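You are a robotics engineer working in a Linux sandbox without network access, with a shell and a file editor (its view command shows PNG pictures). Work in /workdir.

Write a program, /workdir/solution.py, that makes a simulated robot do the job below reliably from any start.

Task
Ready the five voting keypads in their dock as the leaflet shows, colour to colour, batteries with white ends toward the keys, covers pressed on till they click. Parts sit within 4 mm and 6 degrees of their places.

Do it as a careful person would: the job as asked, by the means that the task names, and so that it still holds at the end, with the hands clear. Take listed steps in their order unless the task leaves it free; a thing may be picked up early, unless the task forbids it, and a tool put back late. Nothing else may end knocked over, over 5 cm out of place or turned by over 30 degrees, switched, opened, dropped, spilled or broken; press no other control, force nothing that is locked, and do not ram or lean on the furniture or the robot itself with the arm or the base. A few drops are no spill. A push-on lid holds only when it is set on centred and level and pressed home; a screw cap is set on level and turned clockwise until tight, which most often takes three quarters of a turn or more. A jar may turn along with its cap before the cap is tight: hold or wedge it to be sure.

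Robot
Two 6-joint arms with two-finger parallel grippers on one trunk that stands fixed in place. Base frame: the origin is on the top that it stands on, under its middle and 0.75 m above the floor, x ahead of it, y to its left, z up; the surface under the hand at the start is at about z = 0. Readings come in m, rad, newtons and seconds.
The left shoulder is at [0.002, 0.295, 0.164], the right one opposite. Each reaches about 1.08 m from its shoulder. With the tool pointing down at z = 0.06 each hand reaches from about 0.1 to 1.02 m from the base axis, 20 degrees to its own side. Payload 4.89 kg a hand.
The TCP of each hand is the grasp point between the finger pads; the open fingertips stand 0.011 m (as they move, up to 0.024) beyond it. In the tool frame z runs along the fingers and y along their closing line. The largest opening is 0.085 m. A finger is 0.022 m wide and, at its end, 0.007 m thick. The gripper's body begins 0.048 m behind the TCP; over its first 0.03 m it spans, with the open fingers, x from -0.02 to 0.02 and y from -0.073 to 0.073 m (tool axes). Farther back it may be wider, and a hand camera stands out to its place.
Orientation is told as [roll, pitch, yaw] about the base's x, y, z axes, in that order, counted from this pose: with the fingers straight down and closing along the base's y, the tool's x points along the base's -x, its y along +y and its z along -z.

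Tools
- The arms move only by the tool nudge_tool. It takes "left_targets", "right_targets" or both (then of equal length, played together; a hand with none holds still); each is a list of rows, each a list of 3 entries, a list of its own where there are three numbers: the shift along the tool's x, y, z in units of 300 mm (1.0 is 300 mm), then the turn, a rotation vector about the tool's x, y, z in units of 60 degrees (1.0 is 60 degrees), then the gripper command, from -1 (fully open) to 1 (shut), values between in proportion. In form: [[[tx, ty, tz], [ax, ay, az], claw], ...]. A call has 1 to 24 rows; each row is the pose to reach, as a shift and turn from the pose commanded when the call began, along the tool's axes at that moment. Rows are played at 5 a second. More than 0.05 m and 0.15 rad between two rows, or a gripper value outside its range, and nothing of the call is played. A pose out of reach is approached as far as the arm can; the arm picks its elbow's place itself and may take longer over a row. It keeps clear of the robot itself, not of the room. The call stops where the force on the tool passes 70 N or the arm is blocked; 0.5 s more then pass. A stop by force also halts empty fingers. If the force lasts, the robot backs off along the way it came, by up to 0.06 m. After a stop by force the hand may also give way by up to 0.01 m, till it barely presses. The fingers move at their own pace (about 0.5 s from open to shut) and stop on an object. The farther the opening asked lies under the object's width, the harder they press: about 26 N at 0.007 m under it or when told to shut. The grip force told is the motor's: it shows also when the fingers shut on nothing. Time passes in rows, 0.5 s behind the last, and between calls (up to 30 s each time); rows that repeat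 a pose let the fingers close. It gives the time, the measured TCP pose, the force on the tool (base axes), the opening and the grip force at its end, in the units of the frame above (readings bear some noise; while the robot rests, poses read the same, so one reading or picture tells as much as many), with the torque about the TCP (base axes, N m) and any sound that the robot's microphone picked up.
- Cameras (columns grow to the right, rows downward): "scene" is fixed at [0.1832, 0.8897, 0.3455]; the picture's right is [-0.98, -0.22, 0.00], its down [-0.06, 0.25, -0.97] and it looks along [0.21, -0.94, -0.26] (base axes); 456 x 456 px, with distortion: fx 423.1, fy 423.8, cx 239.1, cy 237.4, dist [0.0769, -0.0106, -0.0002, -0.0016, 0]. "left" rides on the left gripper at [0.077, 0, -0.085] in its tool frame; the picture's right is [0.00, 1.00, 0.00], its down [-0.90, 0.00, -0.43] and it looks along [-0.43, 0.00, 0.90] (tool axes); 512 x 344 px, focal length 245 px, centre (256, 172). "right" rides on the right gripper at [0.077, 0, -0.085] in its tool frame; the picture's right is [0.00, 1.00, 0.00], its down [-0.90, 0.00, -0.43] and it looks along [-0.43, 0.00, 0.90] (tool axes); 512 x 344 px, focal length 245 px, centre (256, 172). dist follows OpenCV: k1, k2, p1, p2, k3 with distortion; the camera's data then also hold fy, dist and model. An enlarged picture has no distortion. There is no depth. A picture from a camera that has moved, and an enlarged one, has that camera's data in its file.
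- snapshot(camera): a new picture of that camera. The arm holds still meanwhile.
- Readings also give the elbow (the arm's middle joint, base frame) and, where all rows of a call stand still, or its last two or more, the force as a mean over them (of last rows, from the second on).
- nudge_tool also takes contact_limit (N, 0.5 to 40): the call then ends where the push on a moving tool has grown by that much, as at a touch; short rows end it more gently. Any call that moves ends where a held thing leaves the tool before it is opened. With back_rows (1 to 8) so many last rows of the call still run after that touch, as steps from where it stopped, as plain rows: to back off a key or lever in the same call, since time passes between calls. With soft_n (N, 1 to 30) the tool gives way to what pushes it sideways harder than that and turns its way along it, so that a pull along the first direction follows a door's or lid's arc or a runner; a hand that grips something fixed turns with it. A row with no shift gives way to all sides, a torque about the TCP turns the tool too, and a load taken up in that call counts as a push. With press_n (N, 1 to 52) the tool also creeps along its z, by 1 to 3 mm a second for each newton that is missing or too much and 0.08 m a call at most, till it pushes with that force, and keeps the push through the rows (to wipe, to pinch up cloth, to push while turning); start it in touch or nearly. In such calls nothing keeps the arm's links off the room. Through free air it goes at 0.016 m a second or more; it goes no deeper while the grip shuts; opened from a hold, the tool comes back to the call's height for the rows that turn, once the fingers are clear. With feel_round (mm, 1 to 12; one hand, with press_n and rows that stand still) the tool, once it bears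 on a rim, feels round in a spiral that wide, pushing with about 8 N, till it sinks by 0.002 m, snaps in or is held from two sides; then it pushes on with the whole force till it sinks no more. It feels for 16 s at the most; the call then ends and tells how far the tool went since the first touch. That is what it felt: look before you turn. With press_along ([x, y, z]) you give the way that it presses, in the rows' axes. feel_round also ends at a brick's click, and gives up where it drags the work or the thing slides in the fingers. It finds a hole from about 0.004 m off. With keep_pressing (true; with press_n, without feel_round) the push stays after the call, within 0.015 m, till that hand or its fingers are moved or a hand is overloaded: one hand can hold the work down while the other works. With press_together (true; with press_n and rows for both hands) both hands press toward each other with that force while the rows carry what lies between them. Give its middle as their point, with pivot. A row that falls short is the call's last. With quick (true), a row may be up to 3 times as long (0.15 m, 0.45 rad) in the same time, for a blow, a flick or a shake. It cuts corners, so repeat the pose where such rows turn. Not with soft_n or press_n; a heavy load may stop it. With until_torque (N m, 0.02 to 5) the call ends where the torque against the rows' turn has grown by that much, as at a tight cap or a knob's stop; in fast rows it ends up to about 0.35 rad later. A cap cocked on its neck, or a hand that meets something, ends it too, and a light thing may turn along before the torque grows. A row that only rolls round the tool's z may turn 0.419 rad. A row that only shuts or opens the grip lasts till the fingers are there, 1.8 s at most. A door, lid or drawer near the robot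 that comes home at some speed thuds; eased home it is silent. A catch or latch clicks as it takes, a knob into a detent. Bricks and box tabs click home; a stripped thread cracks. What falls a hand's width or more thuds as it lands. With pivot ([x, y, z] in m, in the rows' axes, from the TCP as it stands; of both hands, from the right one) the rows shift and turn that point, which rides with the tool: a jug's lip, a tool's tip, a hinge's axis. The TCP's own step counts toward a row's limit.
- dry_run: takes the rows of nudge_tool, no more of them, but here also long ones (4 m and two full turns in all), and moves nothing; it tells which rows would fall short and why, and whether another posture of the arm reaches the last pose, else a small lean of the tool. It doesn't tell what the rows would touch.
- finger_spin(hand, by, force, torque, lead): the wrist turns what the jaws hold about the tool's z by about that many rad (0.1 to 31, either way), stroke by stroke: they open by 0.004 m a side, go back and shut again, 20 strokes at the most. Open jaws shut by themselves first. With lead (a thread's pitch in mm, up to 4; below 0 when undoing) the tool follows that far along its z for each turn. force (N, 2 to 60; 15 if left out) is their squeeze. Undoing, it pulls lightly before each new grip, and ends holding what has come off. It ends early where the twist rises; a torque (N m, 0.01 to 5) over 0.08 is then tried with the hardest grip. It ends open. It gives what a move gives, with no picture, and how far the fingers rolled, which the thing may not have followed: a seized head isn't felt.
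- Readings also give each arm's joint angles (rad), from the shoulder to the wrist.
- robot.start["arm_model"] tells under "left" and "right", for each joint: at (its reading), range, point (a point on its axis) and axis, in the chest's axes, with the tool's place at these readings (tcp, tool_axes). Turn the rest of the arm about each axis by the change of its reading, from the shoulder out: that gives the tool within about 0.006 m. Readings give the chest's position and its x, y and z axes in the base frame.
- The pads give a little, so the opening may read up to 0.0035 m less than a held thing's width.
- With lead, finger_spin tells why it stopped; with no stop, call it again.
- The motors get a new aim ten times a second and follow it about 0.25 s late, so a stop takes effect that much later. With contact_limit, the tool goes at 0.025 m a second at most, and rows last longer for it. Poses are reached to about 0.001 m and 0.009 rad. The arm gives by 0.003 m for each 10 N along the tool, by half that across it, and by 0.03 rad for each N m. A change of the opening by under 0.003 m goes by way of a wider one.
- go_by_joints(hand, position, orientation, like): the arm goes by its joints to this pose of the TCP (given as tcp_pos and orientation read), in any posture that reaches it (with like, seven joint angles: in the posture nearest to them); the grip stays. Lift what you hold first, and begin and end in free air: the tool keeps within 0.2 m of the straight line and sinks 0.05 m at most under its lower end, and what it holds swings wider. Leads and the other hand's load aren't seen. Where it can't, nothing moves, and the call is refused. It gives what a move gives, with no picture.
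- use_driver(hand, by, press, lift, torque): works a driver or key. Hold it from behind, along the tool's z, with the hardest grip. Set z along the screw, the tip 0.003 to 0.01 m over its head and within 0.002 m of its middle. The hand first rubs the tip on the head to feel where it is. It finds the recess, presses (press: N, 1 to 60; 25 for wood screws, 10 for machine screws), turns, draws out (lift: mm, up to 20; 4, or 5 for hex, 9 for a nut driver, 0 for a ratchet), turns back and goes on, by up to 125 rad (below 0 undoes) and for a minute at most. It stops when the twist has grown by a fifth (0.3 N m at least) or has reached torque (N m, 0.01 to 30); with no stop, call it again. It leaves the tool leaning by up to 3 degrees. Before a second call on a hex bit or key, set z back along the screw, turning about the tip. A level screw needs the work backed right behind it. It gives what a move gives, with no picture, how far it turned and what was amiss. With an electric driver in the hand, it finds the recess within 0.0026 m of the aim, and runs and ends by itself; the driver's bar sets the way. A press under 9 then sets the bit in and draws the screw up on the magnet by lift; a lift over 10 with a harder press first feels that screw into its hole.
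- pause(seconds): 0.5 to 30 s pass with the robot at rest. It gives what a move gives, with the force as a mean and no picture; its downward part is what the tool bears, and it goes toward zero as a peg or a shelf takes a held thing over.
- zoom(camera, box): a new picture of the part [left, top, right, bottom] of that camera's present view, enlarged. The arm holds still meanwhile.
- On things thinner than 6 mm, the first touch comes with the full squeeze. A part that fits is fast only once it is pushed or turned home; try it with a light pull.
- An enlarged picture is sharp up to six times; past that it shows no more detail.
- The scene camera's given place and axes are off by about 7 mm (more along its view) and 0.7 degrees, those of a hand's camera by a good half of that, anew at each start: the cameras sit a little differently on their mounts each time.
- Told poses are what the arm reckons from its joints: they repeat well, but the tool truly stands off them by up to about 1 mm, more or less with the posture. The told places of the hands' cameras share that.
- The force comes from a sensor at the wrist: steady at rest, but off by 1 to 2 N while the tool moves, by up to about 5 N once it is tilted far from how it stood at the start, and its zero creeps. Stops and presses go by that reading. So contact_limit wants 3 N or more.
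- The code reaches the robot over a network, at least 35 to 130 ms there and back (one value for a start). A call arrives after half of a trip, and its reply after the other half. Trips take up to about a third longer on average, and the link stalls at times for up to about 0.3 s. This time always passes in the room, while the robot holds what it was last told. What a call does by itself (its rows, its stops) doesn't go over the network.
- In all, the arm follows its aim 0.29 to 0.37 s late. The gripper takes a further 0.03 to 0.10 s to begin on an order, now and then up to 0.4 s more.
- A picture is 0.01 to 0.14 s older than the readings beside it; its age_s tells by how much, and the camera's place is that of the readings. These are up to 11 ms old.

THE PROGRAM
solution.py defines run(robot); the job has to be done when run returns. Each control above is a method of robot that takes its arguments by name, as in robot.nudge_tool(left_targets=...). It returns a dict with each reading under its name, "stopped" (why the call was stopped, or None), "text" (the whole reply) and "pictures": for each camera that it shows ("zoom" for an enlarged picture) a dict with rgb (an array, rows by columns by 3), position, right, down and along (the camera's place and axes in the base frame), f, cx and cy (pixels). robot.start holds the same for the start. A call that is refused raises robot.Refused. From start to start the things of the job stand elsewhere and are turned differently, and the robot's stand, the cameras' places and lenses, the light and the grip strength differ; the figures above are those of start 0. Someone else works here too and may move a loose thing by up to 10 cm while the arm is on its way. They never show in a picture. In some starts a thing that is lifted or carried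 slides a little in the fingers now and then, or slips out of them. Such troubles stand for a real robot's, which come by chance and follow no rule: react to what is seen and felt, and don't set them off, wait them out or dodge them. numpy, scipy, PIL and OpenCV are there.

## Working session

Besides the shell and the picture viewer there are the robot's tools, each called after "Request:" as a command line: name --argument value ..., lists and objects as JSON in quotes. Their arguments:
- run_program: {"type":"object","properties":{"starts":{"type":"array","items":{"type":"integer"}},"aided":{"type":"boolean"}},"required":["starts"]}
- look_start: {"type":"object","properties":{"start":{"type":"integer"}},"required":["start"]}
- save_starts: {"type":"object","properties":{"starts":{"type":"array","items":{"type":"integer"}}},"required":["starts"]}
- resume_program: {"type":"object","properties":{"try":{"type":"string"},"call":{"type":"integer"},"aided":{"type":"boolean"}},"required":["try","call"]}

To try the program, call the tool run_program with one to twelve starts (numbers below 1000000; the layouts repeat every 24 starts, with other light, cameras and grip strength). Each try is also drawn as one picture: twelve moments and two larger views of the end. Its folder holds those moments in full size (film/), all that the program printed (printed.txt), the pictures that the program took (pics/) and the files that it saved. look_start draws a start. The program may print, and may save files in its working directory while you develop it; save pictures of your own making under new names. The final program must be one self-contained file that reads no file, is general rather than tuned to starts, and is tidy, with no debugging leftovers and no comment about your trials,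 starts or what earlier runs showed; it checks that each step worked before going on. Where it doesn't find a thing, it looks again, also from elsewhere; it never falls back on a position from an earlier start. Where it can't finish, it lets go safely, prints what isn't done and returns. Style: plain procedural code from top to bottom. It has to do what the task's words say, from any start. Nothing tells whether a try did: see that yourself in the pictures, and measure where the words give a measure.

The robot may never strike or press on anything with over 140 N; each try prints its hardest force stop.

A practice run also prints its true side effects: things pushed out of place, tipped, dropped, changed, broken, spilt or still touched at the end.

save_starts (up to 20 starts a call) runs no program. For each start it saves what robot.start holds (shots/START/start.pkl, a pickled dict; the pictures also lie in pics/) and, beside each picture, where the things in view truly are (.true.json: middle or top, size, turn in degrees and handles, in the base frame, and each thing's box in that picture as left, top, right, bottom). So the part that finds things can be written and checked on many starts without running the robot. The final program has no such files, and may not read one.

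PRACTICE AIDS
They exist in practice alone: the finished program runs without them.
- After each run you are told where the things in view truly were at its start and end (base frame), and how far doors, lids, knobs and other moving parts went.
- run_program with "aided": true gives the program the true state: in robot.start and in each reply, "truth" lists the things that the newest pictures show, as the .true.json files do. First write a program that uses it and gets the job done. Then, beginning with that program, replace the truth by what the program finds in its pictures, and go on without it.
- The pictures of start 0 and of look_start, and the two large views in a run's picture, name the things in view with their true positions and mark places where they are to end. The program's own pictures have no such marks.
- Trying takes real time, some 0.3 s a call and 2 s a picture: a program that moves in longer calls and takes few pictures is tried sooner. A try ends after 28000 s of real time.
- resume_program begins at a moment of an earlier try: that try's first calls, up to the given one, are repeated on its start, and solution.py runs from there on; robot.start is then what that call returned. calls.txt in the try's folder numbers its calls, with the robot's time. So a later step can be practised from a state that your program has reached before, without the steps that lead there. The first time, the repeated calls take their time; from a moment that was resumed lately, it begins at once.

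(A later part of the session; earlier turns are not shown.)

```bash
cd /workdir && cat src/d_arms.py src/e_survey.py
```

```text
# ---------------------------------------------------------------- arms

DOWN = np.diag([-1.0, 1.0, -1.0, 1.0])
SHOULDER_HEIGHT, SIDE_STEP, WRIST, HAND = 0.164, 0.134, 0.1, 0.242
WIDEST, SHUT = 0.085, 0.0
PARKED = np.array([0.42, 2.25, 0.4, 0, 0, 0])

world = SimpleNamespace()


class Setback(Exception):
    """A step did not come off."""


def reading(arm, name):
    return np.array(world.reply[f"{arm.name}_{name}"])


def tool_pose(arm):
    turn = Rotation.from_euler("xyz", reading(arm, "orientation")).as_rotvec()
    return frame(reading(arm, "tcp_pos"), turn) @ DOWN


def camera_anchor(arm, picture):
    """The camera's told axes, set at the told TCP. The true camera is fixed to this frame."""
    axes = np.array([picture["right"], picture["down"], picture["along"]]).T
    return frame(reading(arm, "tcp_pos"), Rotation.from_matrix(axes).as_rotvec())


def make_arm(name, side):
    picture = world.robot.start["pictures"][name]
    arm = SimpleNamespace(name=name, side=side, opening=WIDEST, load=None, snapped=False,
                          foot=np.array(world.robot.start["arm_model"][name]["point"][0][:2]))
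    arm.aim, arm.lens = tool_pose(arm), {key: picture[key] for key in ("f", "cx", "cy")}
    anchor = camera_anchor(arm, picture)
    arm.eye = frame(carry(np.linalg.inv(anchor), picture["position"]))
    arm.mount = np.linalg.inv(arm.aim) @ anchor @ arm.eye
    arm.picture_size = np.array(picture["rgb"].shape[1::-1])
    return arm


def heading(arm, distance, bearing):
    return bearing + arm.side * np.arcsin(SIDE_STEP / max(distance, SIDE_STEP))


def station_of(arm, tool):
    """The wrist's distance and bearing from the arm's foot, and the tool's height, lean and spin."""
    x, y = (tool[:3, 3] - HAND * tool[:3, 2])[:2] - arm.foot
    distance, bearing = np.hypot(x, y), np.arctan2(y, x)
    local = level(0, 0, 0, -heading(arm, distance, bearing)) @ tool @ DOWN
    lean = np.cross((0, 0, 1), local[:3, 2]) / np.sinc(np.arccos(min(local[2, 2], 1)) / np.pi)
    return np.array([distance, bearing, tool[2, 3], *lean[:2], yaw_of(frame(turn=-lean) @ local)])


def tool_at(arm, station):
    distance, bearing, z, lean_x, lean_y, spin = station
    tool = level(0, 0, z, heading(arm, distance, bearing)) @ frame(turn=(lean_x, lean_y, 0))
    tool = tool @ level(0, 0, 0, spin) @ DOWN
    tool[:2, 3] = arm.foot + distance * np.array([np.cos(bearing), np.sin(bearing)]) + HAND * tool[:2, 2]
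    return tool


def within_reach(arm, tool):
    distance, _, z, _, pitch, spin = station_of(arm, tool)
    out = np.sqrt(max(distance ** 2 - SIDE_STEP ** 2, 0)) - WRIST * np.cos(pitch)
    up = z - HAND * tool[2, 2] + WRIST * np.sin(pitch) - SHOULDER_HEIGHT
    return out > 0.075 and 0.14 < np.hypot(out, up) < 0.785 and abs(spin) < 2.97


def tip_length(opening):
    """How far the fingertips stand beyond the TCP."""
    return np.interp(opening, np.array([17, 34, 51, 68, 85]) * MM, np.array([24.2, 23.1, 20.9, 16.9, 10.8]) * MM)


def hand_shape(opening):
    """Balls (x, y, z, radius) in the tool frame that outline fingers, gripper and camera."""
    fingers = [(x, side * (opening / 2 + out * MM), tip_length(opening) - up * MM, 0)
               for x in np.linspace(-11, 11, 5) * MM for side in (-1, 1)
               for out, up in ((0, 0), (7, 0), (7.5, 14), (10, 26), (24, 42))]
    body = [(0, -0.05, -0.07, 0.027), (0, 0.05, -0.07, 0.027), (0.077, 0, -0.098, 0.028), (-0.05, 0, -0.13, 0.02)]
    return np.array(fingers + body + [(0, 0, z, 0.045) for z in (-0.095, -0.15, -0.2, -0.26)])


# ---------------------------------------------------------------- obstacles

def prism(pose, half_x, half_y, top, radius=0.0):
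    return [pose[0, 3], pose[1, 3], yaw_of(pose), half_x, half_y, radius, top]


TABLE = prism(np.eye(4), 2, 2, 0)


def prisms_of(kind, pose):
    length, width, height = SIZE[kind]
    blocks = [(0, length, width, height)]
    if kind == "keypad":
        blocks = [(length / 4, length / 2, width, height), (-length / 4, length / 2, width, SHOULDER_Z),
                  (WELL_X, 58 * MM, 43.6 * MM, NECK_Z)]
    return [prism(pose @ frame((x, 0, top)), long / 2, wide / 2,
                  carry(pose, box_corners(x - long / 2, x + long / 2, wide / 2, 0, top))[:, 2].max())
            for x, long, wide, top in blocks]


def obstacles(but=None):
    """All that stands on the table, as upright prisms."""
    things = [thing for thing in world.things if thing is not but]
    return np.array(world.fixtures + world.boards + ([] if world.dock is None else prisms_of("dock", world.dock))
                    + [block for thing in things for block in prisms_of(thing.kind, thing.pose)])


def supports():
    """The prisms that a loose thing can lie on: table, boards, and the dock with what is in it."""
    stacked = prisms_of("dock", world.dock) + [block for thing in world.things if thing.seated
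                                               for block in prisms_of(thing.kind, thing.pose)]
    return np.array([TABLE] + [[*board[:6], BOARD_Z] for board in world.boards]
                    + [[*block[:5], -2 * MM, block[6]] for block in stacked])


def shoulders(arm, tool):
    """Prisms round both upper arms, with this arm at tool and the other one parked."""
    prisms = []
    for each in world.arms:
        distance, bearing = station_of(arm, tool)[:2] if each is arm else PARKED[:2] * (1, each.side)
        root = level(*each.foot, 0, heading(each, distance, bearing))
        prisms.append(prism(root @ frame((0, -each.side * SIDE_STEP, 0)), 0, 0, 0.6, 0.062))
    return np.array(prisms)


def level_gaps(points, prisms):
    """The level distance from each prism's wall to each point; below zero inside."""
    x, y, yaw, half_x, half_y, radius, _ = prisms.T[:, :, None]
    dx, dy = points[:, 0] - x, points[:, 1] - y
    along = abs(dx * np.cos(yaw) + dy * np.sin(yaw)) - half_x
    across = abs(dy * np.cos(yaw) - dx * np.sin(yaw)) - half_y
    return np.hypot(np.maximum(along, 0), np.maximum(across, 0)) + np.minimum(np.maximum(along, across), 0) - radius


def clearance(pose, balls, prisms):
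    """The least level gap between balls that ride with a pose and the prisms that reach up to them."""
    points, radii = carry(pose, balls[:, :3]), balls[:, 3]
    return np.where(points[:, 2] - radii < prisms[:, 6:] + MM, level_gaps(points, prisms) - radii, 1).min()


def fits(arm, tool):
    """Whether the arm can hold its tool there without meeting the robot or the leaflet."""
    if not within_reach(arm, tool):
        return False
    body = hand_shape(WIDEST)[-8:]
    return (clearance(tool, body, np.vstack([world.fixtures, shoulders(arm, tool)])) > 6 * MM
            and not any(arm is other and np.linalg.norm(offset(tool, pose) * (1, 1, 1, 0.05, 0.05, 0.05)) < 3 * MM
                        for other, pose in world.balked))


def moving_shape(arm):
    balls = hand_shape(arm.opening if arm.load is None else arm.load.width)
    if arm.load is None:
        return balls
    points = carry(arm.load.in_hand, corners(arm.load.thing.kind))
    return np.vstack([balls, np.c_[points, np.full(len(points), 5 * MM)]])


# ---------------------------------------------------------------- moving

def rows_to(arm, poses):
    claw = float(np.clip(1 - 2 * arm.opening / WIDEST, -1, 1))
    steps = [offset(arm.aim, pose) for pose in poses]
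    return {f"{arm.name}_targets": [[(step[:3] / 0.3).tolist(), (step[3:] / np.radians(60)).tolist(), claw]
                                    for step in steps]}


def play(arm, poses, **options):
    """Send the tool through these poses; returns why it was stopped, or None."""
    for first in range(0, len(poses), 22):
        part = poses[first:first + 22]
        try:
            world.reply = world.robot.nudge_tool(**rows_to(arm, part), **options)
        except world.robot.Refused as refusal:
            raise Setback(str(refusal)) from None
        arm.snapped |= any(sound in str(world.reply.get("heard")) for sound in ("snap", "click"))
        arm.aim = part[-1].copy()
        if world.reply["stopped"] or "press_n" in options:
            now = tool_pose(arm)
            arm.aim = now if np.linalg.norm(offset(arm.aim, now)[3:]) > 0.02 else frame(now[:3, 3], turn_of(arm.aim))
            return world.reply["stopped"]
    return None


def line(start, goal, step=0.04):
    """Evenly spaced poses on the straight way to goal."""
    way = offset(start, goal)
    count = int(np.ceil(max(np.linalg.norm(way[:3]) / step, np.linalg.norm(way[3:]) / 0.12, 1e-6)))
    return [shifted(start, way * k / count) for k in range(1, count + 1)]


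def arc(arm, start, goal, sag, hop):
    """Poses round the arm's foot from start to goal, drawn in by sag and lifted by hop halfway."""
    a, b = station_of(arm, start), station_of(arm, goal)
    poses, last, travelled = [], start, 0
    for share in np.linspace(0, 1, 161)[1:]:
        station = a + (b - a) * share
        station[0] = max(station[0] - sag * np.sin(np.pi * share), min(a[0], b[0], 0.32))
        station[2] += hop * np.sin(np.pi * share)
        pose = tool_at(arm, station)
        way = offset(last, pose)
        stride = max(np.linalg.norm(way[:3]) / 0.046, np.linalg.norm(way[3:]) / 0.138)
        if travelled + stride > 1:
            poses.append(last)
            travelled = 0
        last, travelled = pose, travelled + stride
    return poses + [goal]


def route(arm, start, goal):
    """A way through free air from start to goal that is clear of the room, or None."""
    balls, prisms = moving_shape(arm), obstacles(arm.load and arm.load.thing)
    a, b = station_of(arm, start), station_of(arm, goal)
    chord = (a[0] + b[0]) / 2 * (1 - np.cos((a[1] - b[1]) / 2))
    needed = min(0.012, clearance(start, balls, prisms) - MM, clearance(goal, balls, prisms) - MM)
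    for sag, hop in ((chord, 0), (chord + 0.08, 0), (chord + 0.2, 0), (0, 0), (-0.08, 0), (chord, 0.05),
                     (chord + 0.2, 0.05), (-0.08, 0.1), (chord + 0.1, 0.2), (chord + 0.2, 0.35)):
        poses = arc(arm, start, goal, sag, hop)
        if all(clearance(pose, balls, prisms) > needed and station_of(arm, pose)[0] < 0.9 for pose in poses):
            return poses
    return None


def feasible(arm, poses):
    """Ask the robot whether it can follow these poses without meeting itself."""
    return "every row is in reach" in world.robot.dry_run(**rows_to(arm, poses))["text"]


def follow(arm, poses, rest=2):
    """Move through free air and come to rest at the last pose."""
    stopped = play(arm, poses + poses[-1:] * rest)
    miss = offset(poses[-1], tool_pose(arm))
    if np.linalg.norm(miss[:3]) > 2.5 * MM or np.linalg.norm(miss[3:]) > 0.016:
        arm.aim = tool_pose(arm)
    if stopped or np.linalg.norm(miss[:3]) > 0.012:
        raise Setback(f"the {arm.name} arm was held up")


def straight(arm, goal, rest=2):
    follow(arm, line(arm.aim, goal), rest)


def travel(arm, goal, rest=2):
    poses = route(arm, arm.aim, goal)
    if poses is None:
        raise Setback(f"the {arm.name} arm has no free way")
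    follow(arm, poses, rest)


def home_in(arm, goal, tolerance):
    """Move to goal and take out what friction in the joints leaves of the level error."""
    straight(arm, goal)
    for _ in range(3):
        error = tool_pose(arm)[:2, 3] - goal[:2, 3]
        if np.linalg.norm(error) < tolerance:
            break
        arm.aim = frame((*error * 0.8, 0)) @ arm.aim
        straight(arm, goal, rest=1)


def feel_way(arm, goal, limit):
    """Go slowly to goal, or until the hand touches something; returns how far it stayed short."""
    play(arm, line(arm.aim, goal, 3 * MM) + [goal], contact_limit=limit)
    return offset(tool_pose(arm), goal)[2]


def press(arm, force, **options):
    play(arm, [arm.aim] * 8, press_n=force, **options)


def set_fingers(arm, opening):
    arm.opening = opening
    play(arm, [arm.aim] * 2)
    return float(reading(arm, "grip_width"))


def park(arm):
    """Swing an arm round to the back, where it leaves the whole table to the other."""
    goal = tool_at(arm, PARKED * (1, arm.side, 1, 1, 1, 1))
    if np.linalg.norm(goal[:3, 3] - arm.aim[:3, 3]) > 0.05:
        station = station_of(arm, arm.aim)
        station[:5] = np.clip(station[0], 0.33, PARKED[0]), station[1], PARKED[2], 0, 0
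        station[5] *= 0.7
        travel(arm, tool_at(arm, station), rest=0)
        follow(arm, arc(arm, arm.aim, goal, 0, 0), rest=0)


def take_turn(arm):
    """Only one arm works over the table at a time."""
    for other in world.arms:
        if other is not arm:
            park(other)
    world.busy = arm


# ---------------------------------------------------------------- looking

def look(arm, points=None, box=None):
    """A view from the hand's camera, enlarged to the given points or box."""
    if points is not None:
        wide = SimpleNamespace(pose=tool_pose(arm) @ arm.mount, f=arm.lens["f"],
                               centre=np.array([arm.lens["cx"], arm.lens["cy"]]))
        pixels = np.clip(project(wide, points), 0, arm.picture_size)
        size = arm.picture_size * np.clip((np.ptp(pixels, axis=0) / arm.picture_size).max(), 0.2, 1)
        corner = np.clip((pixels.min(axis=0) + pixels.max(axis=0) - size) / 2, 0, arm.picture_size - size)
        box = np.r_[corner, corner + size].round().astype(int).tolist()
    if box is None or box[2] - box[0] > 0.95 * arm.picture_size[0]:
        picture = world.robot.snapshot(camera=arm.name)["pictures"][arm.name]
    else:
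        picture = world.robot.zoom(camera=arm.name, box=box)["pictures"]["zoom"]
    anchor = camera_anchor(arm, picture)
    view = make_view(picture, anchor @ arm.eye)
    view.arm, view.anchor, view.tool = arm, anchor, tool_pose(arm)
    opening = float(reading(arm, "grip_width"))
    for side in (-1, 1):
        finger = [(x * half * MM, side * (opening / 2 + out * MM), tip_length(opening) - up * MM) for x in (-1, 1)
                  for half, out, up in ((12, -0.3, -1), (12, 8.5, -1), (13, -0.3, 38), (15, 28, 42))]
        knuckle = [(x * 0.021, side * y, z) for x in (-1, 1)
                   for y, z in ((0, -0.05), (opening / 2 + 0.02, -0.01), (0.075, -0.05), (opening / 2, -0.014))]
        hide(view, carry(view.tool, finger))
        hide(view, carry(view.tool, knuckle))
    return view


def around(kind, pose, margin):
    half_x, half_y, _ = SIZE[kind] / 2 + margin
    return carry(pose, box_corners(-half_x, half_x, half_y, 0, SIZE[kind][2]))


def overlook(arm, spot, distance, attitude):
    """The tool pose, turned like attitude, whose camera sees spot from distance, clear of the fingers."""
    tool = attitude.copy()
    tool[:3, 3] = spot - tool[:3, :3] @ (arm.mount[:3, 3] + distance * np.array([-0.16, 0, 0.987]))
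    return tool


def pointing_down(yaw, pitch=0.0):
    return level(0, 0, 0, yaw) @ frame(turn=(0, pitch, 0)) @ DOWN


# ---------------------------------------------------------------- getting to know the table

def robot_prisms():
    """The table top, the arms' feet with their shoulders, and the mast that leans back between them."""
    prisms = [TABLE, prism(np.eye(4), 0, 0, 0.12, 0.05), prism(frame((-0.12, 0, 0)), 0.1, 0, 1, 0.03)]
    for arm in world.arms:
        prisms += [prism(level(*arm.foot, 0, 0), 0, 0, 0.03, 0.078), prism(level(*arm.foot, 0, 0), 0, 0, 0.23, 0.062)]
    return prisms


def tall_points(first, second):
    """Corners that show in two views and stand well above the table."""
    grey = [np.uint8(view.value * 250 / view.value.max()) for view in (first, second)]
    here = cv2.goodFeaturesToTrack(grey[0], 700, 0.01, 4, mask=1 - first.hidden)[:, 0]
    guess = np.float32(project(second, on_plane(first, here, 0.1)))
    there, tracked, _ = cv2.calcOpticalFlowPyrLK(*grey, here, guess, winSize=(17, 17), maxLevel=2,
                                                 flags=cv2.OPTFLOW_USE_INITIAL_FLOW)
    lenses = [np.array([[view.f, 0, view.centre[0]], [0, view.f, view.centre[1]], [0, 0, 1]])
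              @ np.linalg.inv(view.pose)[:3] for view in (first, second)]
    points = cv2.triangulatePoints(*lenses, here.T.astype(float), there.T.astype(float)).T
    points = points[:, :3] / points[:, 3:]
    sound = (tracked[:, 0] == 1) & (np.linalg.norm(project(second, points) - there, axis=1) < 1)
    return points[sound & (points[:, 2] > 0.04) & (points[:, 2] < 0.4) & (abs(points[:, :2]) < 1.2).all(axis=1)]


def leaflet_prisms(points):
    """Steps that enclose the sloping sheet on which most of the points lie."""
    best = points[:0]
    for a, b, c in np.random.default_rng(0).choice(points, (300, 3)) if len(points) else ():
        normal = np.cross(b - a, c - a)
        near = abs((points - a) @ normal) < 0.007 * np.linalg.norm(normal)
        if near.sum() > len(best) and abs(normal[2]) < 0.85 * np.linalg.norm(normal):
            best = points[near]
    if len(best) < 30:
        return []
    normal = np.linalg.svd(best - best.mean(axis=0))[2][2]
    normal *= np.sign(normal[2])
    face = level(*best.mean(axis=0)[:2], 0, np.arctan2(-normal[1], -normal[0]))
    run_back = normal[2] / np.hypot(*normal[:2])
    across = np.sort(carry(np.linalg.inv(face), best)[:, 1])[[1, -2]] + (-0.015, 0.015)
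    top = np.sort(best[:, 2])[-2] + 0.025
    back = (top - best[:, 2].mean()) * run_back + 0.05
    prisms = []
    for low in np.arange(0, top, 0.025):
        front = (low - best[:, 2].mean()) * run_back
        prisms.append(prism(face @ frame(((front + back) / 2, across.mean(), 0)),
                            (back - front) / 2, np.ptp(across) / 2, low + 0.025))
    return prisms


def find_leaflet(arm):
    for y, yaw in ((0.08, 0), (-0.1, 0), (0.15, 0.4), (-0.1, -0.4)):
        views = []
        for side in (0.03, -0.03):
            travel(arm, frame((0.4, y + side, 0.4)) @ pointing_down(yaw, -0.5))
            views.append(look(arm))
        prisms = leaflet_prisms(tall_points(*views))
        if prisms:
            return prisms
    return []


def wood_map(views, middle, cell, count):
    """The table from above: 1 where it has the warm colour of the boards, -1 where it is bare."""
    steps = (np.arange(count) - (count - 1) / 2) * cell
    x, y = np.meshgrid(steps + middle[0], steps + middle[1])
    ground = np.c_[x.ravel(), y.ravel(), np.full(x.size, BOARD_Z)]
    warmth, seen = np.zeros(x.size), np.zeros(x.size)
    for view in views:
        pixels = project(view, ground)
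        shown = in_sight(view, pixels)
        u, v = np.round(pixels[shown]).astype(int).T
        warmth[shown] += view.rgb[v, u] @ (1, 1, -2) / (view.rgb[v, u].sum(axis=1) + 1)
        seen[shown] += 1
    warmth /= np.maximum(seen, 1)
    warmth -= np.median(warmth[(seen > 0) & (abs(warmth - 0.04) < 0.12)])
    score = np.interp(warmth, (-0.1, -0.06, 0.03, 0.1, 0.22, 0.28), (-0.2, -1, -1, 1, 1, 0))
    return np.float32(score * (seen > 0)).reshape(x.shape)


def board_prisms(views):
    """The two wooden boards, as the rectangles of their sizes that cover most wood."""
    middle, cell, count = np.array([0.4, 0]), 2 * MM, 700
    wood, prisms = wood_map(views, middle, cell, count), []

    def best_at(degrees, size):
        turn = cv2.getRotationMatrix2D(((count - 1) / 2,) * 2, degrees, 1)
        cover = cv2.blur(cv2.warpAffine(wood, turn, wood.shape), tuple(int(side / cell) | 1 for side in size))
        _, score, _, place = cv2.minMaxLoc(cover)
        return score, degrees, tuple(cv2.invertAffineTransform(turn) @ (*place, 1))

    for size, pegs in BOARDS:
        _, rough, _ = max(best_at(degrees, size) for degrees in range(-90, 90, 4))
        score, degrees, place = max(best_at(rough + change, size) for change in np.arange(-3, 3.1, 0.5))
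        if score > 0.1:
            pose = level(*middle + (np.array(place) - (count - 1) / 2) * cell, 0, np.radians(degrees))
            prisms.append(prism(pose, size[0] / 2, size[1] / 2, BOARD_Z + pegs))
            cv2.fillConvexPoly(wood, np.int32(cv2.boxPoints((place, np.array(size) / cell, degrees))), -1)
    return prisms


def fit_camera(arm, views, dock):
    """Fit the camera's place on the hand and the dock's pose together; returns the pose and its agreement."""
    eye, step = arm.eye, np.zeros(12)
    slack = np.array([4 * MM] * 3 + [0.008] * 3 + [0.02, 0.02, 1 * MM, 0.002, 0.002, 0.1])

    def apply(trial):
        arm.eye = shifted(eye, (trial * slack)[:6])
        for view in views:
            view.pose = view.anchor @ arm.eye
        return shifted(dock, (trial * slack)[6:])

    for reach in np.array([14, 9, 5, 2.5, 1.5, 0.8]) * MM:
        pose = apply(step)
        edges = dock_edges() + (bay_edges() if reach < 2 * MM else [])
        matches = [match_edges(view, pose, edges, reach) for view in views]
        scales = [max(0.25 * reach / pixel_size(view, pose[:3, 3]), 0.5) for view in views]
        step = least_squares(lambda trial: np.r_[robust_gaps(views, apply(trial), matches, scales), trial],
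                             step, method="lm").x
    pose = apply(step)
    return pose, np.median([agreement(view, pose, match) for view, match in zip(views, matches)])


def calibrate(arm):
    """Learn how the camera sits on the hand from views of the dock, near, far and from all sides."""
    take_turn(arm)
    for _ in range(3):
        spot, views = carry(world.dock, (TAG_X / 2, 0, SIZE["dock"][2])), []
        plan = ((0, 0.34, 0), (0, 0.19, 0), (1.6, 0.27, 0.35), (3.1, 0.32, 0), (3.1, 0.2, -0.3), (-1.6, 0.25, -0.35))
        tools = [overlook(arm, spot, distance, pointing_down(yaw_of(world.dock) + yaw + extra, pitch))
                 for yaw, distance, pitch in plan for extra in (0, 0.4, -0.4)]
        choices = [[tool for tool in tools[k:k + 3] if roomy(arm, tool)][:1] for k in range(0, len(tools), 3)]
        for tool in sorted(sum(choices, []), key=lambda tool: station_of(arm, tool)[5]):
            travel(arm, tool, rest=3)
            views.append(look(arm, carry(world.dock, box_corners(-0.1, 0.08, 0.2, 0.018, 0.018))))
        rough = dock_in(views)
        if rough is not None:
            eye = arm.eye
            world.dock, quality = fit_camera(arm, views, rough)
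            if quality > 0.55:
                arm.mount = np.linalg.inv(views[-1].tool) @ views[-1].pose
                return
            arm.eye = eye
        world.dock = find_dock(sweep(arm))
        take_turn(arm)
    raise Setback(f"the {arm.name} camera could not be set by the dock")


def roomy(arm, tool):
    return fits(arm, tool) and clearance(tool, moving_shape(arm), obstacles()) > 0.01


def sweep(arm, shift=0.0):
    """Enlarged views of the arm's half of the table."""
    take_turn(arm)
    arm.opening, views = WIDEST, []
    width, height = arm.picture_size.tolist()
    for x, y, pitch in ((0.36, 0.2, 0.45), (0.54, 0.27, 0.1)):
        travel(arm, frame((x - abs(shift) / 2, arm.side * (y + shift), 0.38)) @ pointing_down(shift, pitch), rest=3)
        for left in (0, round(0.387 * width)):
            views.append(look(arm, box=[left, 0, left + round(0.613 * width), round(0.613 * height)]))
    return views


def move_dock(pose):
    for thing in world.things:
        if thing.seated:
            thing.pose = pose @ np.linalg.inv(world.dock) @ thing.pose
    world.dock = pose


def find_dock(views):
    """Find the dock in these views, or else in new ones from elsewhere."""
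    tries = [(arm, shift) for shift in (0, -0.15, 0.12) for arm in sorted(world.arms, key=lambda arm: arm is world.busy)]
    while (pose := dock_in(views)) is None:
        if not tries:
            raise Setback("the dock is nowhere to be seen")
        views = views + sweep(*tries.pop(0))
    return pose


def still_shows(thing, views):
    """False if a view takes in the whole place of a thing, and no view shows it there."""
    views = [view for view in views if in_sight(view, project(view, around(thing.kind, thing.pose, 4 * MM))).all()]
    return not views or any(refit(view, thing) for view in views)


def refit(view, thing):
    """The thing fitted anew near its known place, or None if it is not there."""
    found = fit_lying(view, thing.kind, thing.colour, thing.pose)
    if found.quality > 0.55 and (thing.kind != "battery" or white_end_shows(view, found.pose) > 0):
        return found
    return None


def take_stock(views):
    """Bring the list of loose things up to date with these views."""
    rough = dock_in(views)
    if rough is not None and np.linalg.norm(offset(world.dock, rough) * (1, 1, 0, 0, 0, 0.15)) > 7 * MM:
        move_dock(fit_pose(views, "dock", None, rough, (5 * MM, 5 * MM, 0.5 * MM, 0.002, 0.002, 0.05), 6 * MM)[0])
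    seated = [thing for thing in world.things if thing.seated]
    found = [thing for view in views for thing in things_in(view) if not any(
        overlap(thing, other) or (thing.kind != "battery" and name_of(thing) == name_of(other)) for other in seated)]
    old = [thing for thing in world.things if not thing.seated
           and not any(overlap(thing, new) and thing.kind == new.kind for new in found) and still_shows(thing, views)]
    for thing in old:
        thing.quality = min(thing.quality, 0.6)
    world.things = seated + distinct(found + old)


def look_round(arm, spot):
    """Take stock of the table round a spot."""
    arm.opening = WIDEST
    facing = heading(arm, *station_of(arm, frame(spot) @ DOWN)[:2])
    tools = [overlook(arm, np.r_[spot[:2], 0], 0.42, pointing_down(facing + yaw, pitch))
             for pitch in (0.15, 0.45, -0.15, 0.7) for yaw in (0, 1.5, -1.5)]
    for tool in [tool for tool in tools if roomy(arm, tool)][:1]:
        travel(arm, tool)
        width, height = arm.picture_size
        take_stock([look(arm, box=np.int32([0.18 * width, 0, 0.82 * width, 0.64 * height]).tolist())])


def learn_table():
    """Find the leaflet, the dock, the boards and the parts, and set both cameras."""
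    left, right = world.arms
    take_turn(right)
    station = station_of(right, right.aim)
    travel(right, tool_at(right, (min(station[0], 0.45), station[1], 0.4, 0, 0, station[5])), rest=0)
    world.fixtures += find_leaflet(right)
    views = sweep(right)
    world.dock = find_dock(views)
    calibrate(right)
    calibrate(left)
    views += sweep(left)
    for view in views:
        view.pose = view.anchor @ view.arm.eye
    world.boards = board_prisms(views)
    take_stock(views)
```

```bash
cd /workdir && cat src/f_pick.py src/g_place.py src/z_run.py
```

```text
# ---------------------------------------------------------------- picking up

TIP_HEIGHT = {"keypad": 11 * MM, "cover": 2.6 * MM, "battery": 2.6 * MM}
HOLDS = {"keypad": (12, 22, 35, 52, -20, -50), "cover": (0, 10, -10, 19, -19), "battery": (0, 7, -7, 14, -14)}
HOVER = 0.07


def grips(kind):
    """Ways to hold a thing, the plainest first. Only from a plain hold can it be set in its place."""
    ways = [(x * MM, 0, 0, abs(x - HOLDS[kind][0]) / 12) for x in HOLDS[kind]]
    if kind != "keypad":
        ways += [(0, y * MM, np.pi / 2, 1.5 + abs(y) / 8) for y in (0, 5, -5)]
    found = []
    for (x, y, yaw, cost), flip, tilt, extra in product(ways, (0, np.pi), (0, 0.2, -0.2, 0.4, -0.4, 0.6, -0.6), (0, 1.7)):
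        width = SIZE[kind][0 if yaw else 1]
        plain = not (yaw or tilt) and (kind != "keypad" or 0 < x < 0.04)
        low = TIP_HEIGHT[kind] + extra * MM if plain or kind != "keypad" else (4 + 4 * extra) * MM
        pad = np.clip(-tilt / 0.6, -1, 1) * 6 * MM
        lift = low + (11 * MM - abs(pad)) * abs(np.sin(tilt))
        tool = frame((x, y, lift)) @ pointing_down(yaw + flip, tilt) @ frame((-pad, 0, -tip_length(width)))
        found.append(SimpleNamespace(tool=tool, width=width, plain=plain,
                                     cost=cost + 6 * abs(tilt) + flip / 10 + extra / 5))
    return sorted(found, key=lambda grip: grip.cost)


def hover_over(tool):
    return tool @ frame((0, 0, -HOVER))


def room_at(tool, width, prisms):
    """How much room the hand has round a thing at best, and at which opening."""
    shut = min(clearance(pose, hand_shape(width), prisms) for pose in (tool, hover_over(tool)))
    return max((min(shut, clearance(tool, hand_shape(width + 2 * gap), prisms), gap), width + 2 * gap)
               for gap in (7 * MM, 5 * MM, 3 * MM))


def best_plan(thing, pose, seat, limit=np.inf):
    """The cheapest way under limit to take up a thing that lies at pose, or None."""
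    best, prisms = None, obstacles(thing)
    for grip, arm in product(world.grips[thing.kind], world.arms):
        cost = grip.cost + (0 if grip.plain else 6) + (0 if arm is world.busy else 1.2)
        tool = pose @ grip.tool
        if cost >= limit or not (fits(arm, tool) and fits(arm, hover_over(tool))):
            continue
        room, opening = room_at(tool, grip.width, prisms)
        cost += max(5 - room / MM, 0) ** 2 / 2
        if room > 0 and cost < limit:
            direct = grip.plain and can_set(arm, seat, grip)
            cost += 6 if grip.plain and not direct else 0
            if cost < limit:
                limit, best = cost, SimpleNamespace(arm=arm, thing=thing, seat=seat, grip=grip, opening=opening,
                                                    room=room, direct=direct, cost=cost)
    return best


def pick(plan):
    """Take up a thing. Returns False, with nothing touched, where the plan needs to be made anew."""
    arm, thing, grip = plan.arm, plan.thing, plan.grip
    take_turn(arm)
    arm.opening, tool = plan.opening, thing.pose @ grip.tool
    world.spot = thing.pose[:3, 3]
    if not approach(arm, hover_over(tool), tool):
        return False
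    found = refit(look(arm, around(thing.kind, thing.pose, 0.025)), thing)
    if found is None:
        world.things = [other for other in world.things if other is not thing]
        raise Setback(f"the {name_of(thing)} is not where it was")
    thing.pose, tool = found.pose, found.pose @ grip.tool
    if not within_reach(arm, tool) or room_at(tool, grip.width, obstacles(thing))[0] < min(plan.room - MM, 2.5 * MM):
        return False
    above = SIZE[thing.kind][2] - TIP_HEIGHT[thing.kind] + 6 * MM
    home_in(arm, tool @ frame((0, 0, -above)), np.clip(plan.room / 3, 0.4 * MM, 1.2 * MM))
    width = set_fingers(arm, SHUT) if feel_way(arm, tool, 6) < 2.5 * MM else 0
    if not -4.5 * MM < width - grip.width < 2.5 * MM:
        world.balked.append((arm, tool))
        set_fingers(arm, plan.opening)
        straight(arm, hover_over(tool), rest=0)
        raise Setback(f"the {name_of(thing)} was not gripped")
    slip = offset(tool, tool_pose(arm))
    in_hand = frame((-slip[0], 0, -slip[2])) @ np.linalg.inv(grip.tool)
    arm.load = SimpleNamespace(thing=thing, width=width, in_hand=in_hand)
    straight(arm, raised(arm.aim, HOVER), rest=0)
    return True


def approach(arm, goal, beyond):
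    """Travel to goal if the robot agrees that it can get there and on to the pose beyond."""
    way = route(arm, arm.aim, goal)
    near_robot = min(np.linalg.norm(pose[:2, 3] - post) for pose in (goal, beyond)
                     for post in [(0, 0)] + [each.foot for each in world.arms]) < 0.28
    if way and near_robot:
        if len(way) > 14:
            follow(arm, way[:-12], rest=0)
            way = way[-12:]
        if not feasible(arm, way + line(goal, beyond)):
            way = None
    if way is None:
        world.balked.append((arm, beyond))
        return False
    follow(arm, way, rest=3)
    return True


def check_hold(arm):
    """Raise a setback if the thing has left the fingers."""
    thing = arm.load.thing
    if abs(reading(arm, "grip_width") - arm.load.width) > 5 * MM:
        raise Setback(f"the {name_of(thing)} slipped out")


def see_load(arm):
    """Measure how the thing sits between the fingers, where it may have slid or tipped."""
    check_hold(arm)
    load = arm.load
    kind, colour = load.thing.kind, load.thing.colour
    view = look(arm, around(kind, tool_pose(arm) @ load.in_hand, 0.012))
    slack = (3 * MM, 0.4 * MM, 1.2 * MM, 1e-4 if kind == "battery" else 0.01, 0.05, 0.008)
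    pose, quality = fit_pose([view], kind, colour, view.tool @ load.in_hand, slack, 2.5 * MM)
    if quality < SURE[kind]:
        pads = frame((0, 0, tip_length(load.width) - 4 * MM))
        for along, down, pitch in product((0, 5, -5, 11, -11), (0, 4), (0, 0.15, -0.15, 0.3, -0.3)):
            slid = pads @ frame((along * MM, 0, down * MM), (0, pitch, 0)) @ np.linalg.inv(pads)
            other = fit_pose([view], kind, colour, view.tool @ slid @ load.in_hand, slack, 4 * MM)
            if other[1] > quality + 0.04:
                pose, quality = other
    if quality < SURE[kind] - 0.25:
        raise Setback(f"the {name_of(load.thing)} does not show between the fingers")
    load.in_hand = np.linalg.inv(view.tool) @ pose


def let_go(arm, pose):
    """Open just enough to free the thing, which now lies at pose."""
    thing = arm.load.thing
    set_fingers(arm, arm.load.width + 9 * MM)
    thing.pose, arm.load = pose, None


def free_spots(arm):
    """Level places with room all round where the arm can put down what it holds, the nearest first."""
    thing, prisms = arm.load.thing, obstacles(arm.load.thing)
    half_x, half_y, _ = SIZE[thing.kind] / 2
    outline = np.array([(x, y, 2 * MM, 0) for x in np.linspace(-half_x, half_x, 9) for y in (-half_y, 0, half_y)])
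    now = arm.aim @ arm.load.in_hand
    places = sorted(product(np.arange(0.15, 0.62, 0.025), np.arange(-0.42, 0.42, 0.025)),
                    key=lambda place: np.linalg.norm(place - now[:2, 3]))
    for place in places:
        height = BOARD_Z * (level_gaps(np.array([place]), np.array(world.boards + [TABLE]))[:-1] < 0).any()
        if clearance(frame((*place, height)), np.array([(0, 0, 2 * MM, 0)]), prisms) < half_y + 0.01:
            continue
        for turn in np.radians([0, 30, -30, 60, -60, 90, -90, 135, -135, 180]):
            pose = level(*place, height, yaw_of(now) + turn)
            tool = pose @ np.linalg.inv(arm.load.in_hand)
            if (clearance(pose, outline, prisms) > 0.01 and fits(arm, tool) and fits(arm, raised(tool, HOVER))
                    and clearance(raised(tool, 3 * MM), hand_shape(arm.load.width + 0.01), prisms) > 4 * MM
                    and not resting(thing.kind, pose)[1]):
                yield pose, tool


def set_aside(arm, seat=None):
    """Put the held thing down; given its seat, where it can be taken up with a plain grip."""
    thing = arm.load.thing
    for pose, tool in free_spots(arm):
        if seat and best_plan(thing, pose, seat, 3) is None or not approach(arm, raised(tool, HOVER), tool):
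            continue
        world.spot = pose[:3, 3]
        check_hold(arm)
        straight(arm, raised(tool, 0.018), rest=0)
        feel_way(arm, raised(tool, -3 * MM), 4)
        let_go(arm, pose)
        straight(arm, raised(arm.aim, HOVER), rest=0)
        return
    raise Setback(f"there is no room to put the {name_of(thing)} down")


# ---------------------------------------------------------------- setting in

ENTRY = {"keypad": 10 * MM, "cover": 4.2 * MM, "battery": 4 * MM}


def docked(colour):
    """The keypad that sits in the bay of this colour, or None."""
    return next(seat.thing for seat in world.seats if seat.kind == "keypad" and seat.colour == colour)


def bay_pose(colour):
    return world.dock @ frame((BAY_X, BAY_Y[colour], BAY_FLOOR))


def seat_pose(seat):
    """Where a part is to end: in the bay of a colour, or on the keypad in that bay."""
    if seat.kind == "keypad":
        return bay_pose(seat.colour)
    height = SHOULDER_Z if seat.kind == "cover" else WELL_FLOOR
    return docked(seat.colour).pose @ frame((WELL_X, seat.side * SLOT_Y, height))


def release_pose(seat, in_hand):
    """The tool pose at which a part is let go. A battery drops in, as the fingers stay above the rim."""
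    tool = seat_pose(seat) @ np.linalg.inv(in_hand)
    if seat.kind == "battery":
        tips = carry(np.linalg.inv(docked(seat.colour).pose) @ tool, hand_shape(2 * BATTERY_R)[:, :3])
        tool = raised(tool, NECK_Z + 1.2 * MM - tips[:, 2].min())
    return tool


def lookout_for(arm, seat, tool):
    """A pose, turned like tool, from which the seat shows past the thing in the hand."""
    bay = bay_pose(seat.colour)
    if seat.kind != "keypad":
        return overlook(arm, carry(bay, (-0.012, 0, NECK_Z)), 0.16, tool)
    from_tags = tool[:3, 0] @ bay[:3, 0] < 0
    return overlook(arm, carry(bay, (TAG_X - BAY_X + 0.055 * from_tags, 0, 0.01)), 0.162, tool)


def can_set(arm, seat, grip):
    tool = release_pose(seat, np.linalg.inv(grip.tool))
    return fits(arm, tool) and fits(arm, lookout_for(arm, seat, tool))


def see_dock(arm, colour):
    """Measure the dock anew round one bay."""
    view = look(arm, carry(bay_pose(colour), box_corners(-0.095, 0, 0.115, 0.01, 0.01)))
    hide(view, around("keypad", view.tool @ arm.load.in_hand, 3 * MM))
    for thing in world.things:
        if thing.seated and thing.kind == "keypad":
            hide(view, carry(thing.pose, box_corners(-0.069, 0.071, 0.028, 0.009, SHOULDER_Z)))
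            hide(view, carry(thing.pose, box_corners(-0.003, 0.071, 0.028, 0.009, 0.028)))
    slack = (3 * MM, 3 * MM, 0.7 * MM, 0.002, 0.002, 0.01)
    pose, quality = fit_pose([view], "empty dock", None, world.dock, slack, 2.5 * MM)
    if quality < 0.5:
        raise Setback("the dock is not where it was")
    move_dock(pose)


def see_keypad(arm, colour):
    """Measure a keypad in the dock anew; returns the view."""
    keypad = docked(colour)
    view = look(arm, around("keypad", keypad.pose, 8 * MM))
    if arm.load:
        hide(view, around(arm.load.thing.kind, view.tool @ arm.load.in_hand, 2 * MM))
    slack = (2 * MM, 2 * MM, 0.7 * MM, 0.003, 0.003, 0.02)
    pose, quality = fit_pose([view], "keypad", colour, keypad.pose, slack, 2.5 * MM)
    if quality < 0.45:
        raise Setback(f"the {colour} keypad is not where it was")
    keypad.pose = pose
    return view


def lower_in(arm, seat):
    """Line the held part up with its seat and lower it; returns whether it went all the way in."""
    see_load(arm)
    (see_dock if seat.kind == "keypad" else see_keypad)(arm, seat.colour)
    goal = release_pose(seat, arm.load.in_hand)
    follow(arm, line(arm.aim, raised(goal, 0.035), 0.03), rest=0)
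    home_in(arm, raised(goal, ENTRY[seat.kind] + 2.5 * MM), 0.45 * MM)
    check_hold(arm)
    arm.snapped = False
    feel_way(arm, raised(goal, 0 if seat.kind == "battery" else -2 * MM), 5)
    if seat.kind != "battery" and tool_pose(arm)[2, 3] - goal[2, 3] > 2.2 * MM:
        press(arm, 10, feel_round=3)
    if seat.kind == "cover" and tool_pose(arm)[2, 3] - goal[2, 3] < 2.6 * MM:
        press(arm, 16)
    check_hold(arm)
    return tool_pose(arm)[2, 3] - goal[2, 3] < 1.8 * MM


def push_home(arm, seat, loose_top, home_top):
    """Press a part home with the shut fingertips; the heights count from the keypad's underside."""
    keypad = docked(seat.colour).pose
    flip = np.pi * (arm.aim[:3, 0] @ keypad[:3, 0] > 0)

    def tips_at(height):
        return keypad @ frame((WELL_X, seat.side * SLOT_Y, height + tip_length(SHUT))) @ pointing_down(flip)

    def tip_height():
        return tool_pose(arm)[2, 3] - tip_length(SHUT) - keypad[2, 3]

    straight(arm, raised(arm.aim, 0.014), rest=0)
    arm.opening = SHUT
    straight(arm, tips_at(loose_top + 9 * MM), rest=2)
    feel_way(arm, tips_at(home_top - 1 * MM), 3)
    if tip_height() > loose_top + 2.5 * MM:
        return False
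    if tip_height() > home_top - 0.5 * MM or not arm.snapped:
        press(arm, 14)
    return arm.snapped and abs(tip_height() - home_top) < 2.2 * MM


def set_in(arm, seat):
    """Bring the held part to its seat and make it fast there."""
    thing = arm.load.thing
    world.spot = seat_pose(seat)[:3, 3]
    for _ in range(3):
        goal = release_pose(seat, arm.load.in_hand)
        if not approach(arm, lookout_for(arm, seat, goal), goal):
            return set_aside(arm, seat)
        if lower_in(arm, seat):
            break
        straight(arm, raised(arm.aim, 0.04), rest=0)
    else:
        raise Setback(f"the {name_of(thing)} does not go in")
    let_go(arm, seat_pose(seat))
    fast = True
    if seat.kind == "battery":
        fast = push_home(arm, seat, 23.5 * MM, 17.6 * MM)
    elif seat.kind == "cover" and not arm.snapped:
        fast = push_home(arm, seat, 27.5 * MM, 25.5 * MM)
    straight(arm, raised(arm.aim, 0.055), rest=0)
    if not fast:
        raise Setback(f"the {name_of(thing)} did not click in")
    thing.seated, seat.thing = True, thing


# ---------------------------------------------------------------- the job

def is_ready(seat):
    """Whether all that goes under this seat is in place."""
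    under = {"keypad": (), "battery": ("keypad",), "cover": ("keypad", "battery")}[seat.kind]
    return all(other.thing for other in world.seats if other.colour == seat.colour and other.kind in under)


def next_plan(seats):
    """The easiest next move toward filling one of these seats, or None."""
    best = None
    for seat, thing in product(seats, world.things):
        if thing.kind == seat.kind and not thing.seated and thing.colour in (seat.colour, "teal"):
            best = best_plan(thing, thing.pose, seat, best.cost if best else 8) or best
    for seat, thing in product(seats, world.things) if best is None else ():
        if thing.kind == seat.kind and not thing.seated and thing.colour in (seat.colour, "teal"):
            best = best_plan(thing, thing.pose, seat, best.cost if best else np.inf) or best
    return best


def recover():
    """After a setback, get the working hand free and up, and see what lies where."""
    arm = world.busy
    if arm.load and abs(reading(arm, "grip_width") - arm.load.width) > 5 * MM:
        world.things = [thing for thing in world.things if thing is not arm.load.thing]
        world.spot, arm.load = tool_pose(arm)[:3, 3], None
    if arm.aim[2, 3] < 0.09:
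        straight(arm, raised(arm.aim, 0.1 - arm.aim[2, 3]), rest=0)
    spot = world.spot
    if arm.load:
        set_aside(arm)
    look_round(arm, spot)


def fill(seats):
    """Carry out one step of the leaflet."""
    shifts, troubled = [0, -0.1, 0.1], False
    for _ in range(40):
        waiting = [seat for seat in seats if seat.thing is None and is_ready(seat)]
        if not waiting:
            return
        try:
            if troubled:
                troubled = False
                recover()
            plan = next_plan(waiting[:1] if waiting[0].kind == "battery" else waiting)
            if plan is None:
                if not shifts:
                    return
                shift = shifts.pop(0)
                take_stock([view for arm in sorted(world.arms, key=lambda arm: arm is not world.busy)
                            for view in sweep(arm, shift)])
            elif pick(plan):
                (set_in if plan.direct else set_aside)(plan.arm, plan.seat)
        except Setback as setback:
            print(f"Setback: {setback}.")
            troubled = True


def run(robot):
    world.robot, world.reply = robot, robot.start
    world.arms = [make_arm("left", 1), make_arm("right", -1)]
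    world.fixtures, world.boards, world.things, world.balked, world.dock = robot_prisms(), [], [], [], None
    world.grips = {kind: grips(kind) for kind in HOLDS}
    steps = [[SimpleNamespace(kind=kind, colour=colour, side=side, thing=None) for colour in COLOURS]
             for kind, side in (("keypad", 0), ("battery", 1), ("battery", -1), ("cover", 0))]
    world.seats = sum(steps, [])
    try:
        learn_table()
        for seats in steps:
            fill(seats)
        straight(world.busy, raised(world.busy.aim, 0.1))
    except Setback as setback:
        print(f"Gave up: {setback}.")
    undone = [f"{seat.kind} for the {seat.colour} bay" for seat in world.seats if seat.thing is None]
    print("Not done: " + ", ".join(undone) + "." if undone else "All five keypads are ready in their dock.")
```

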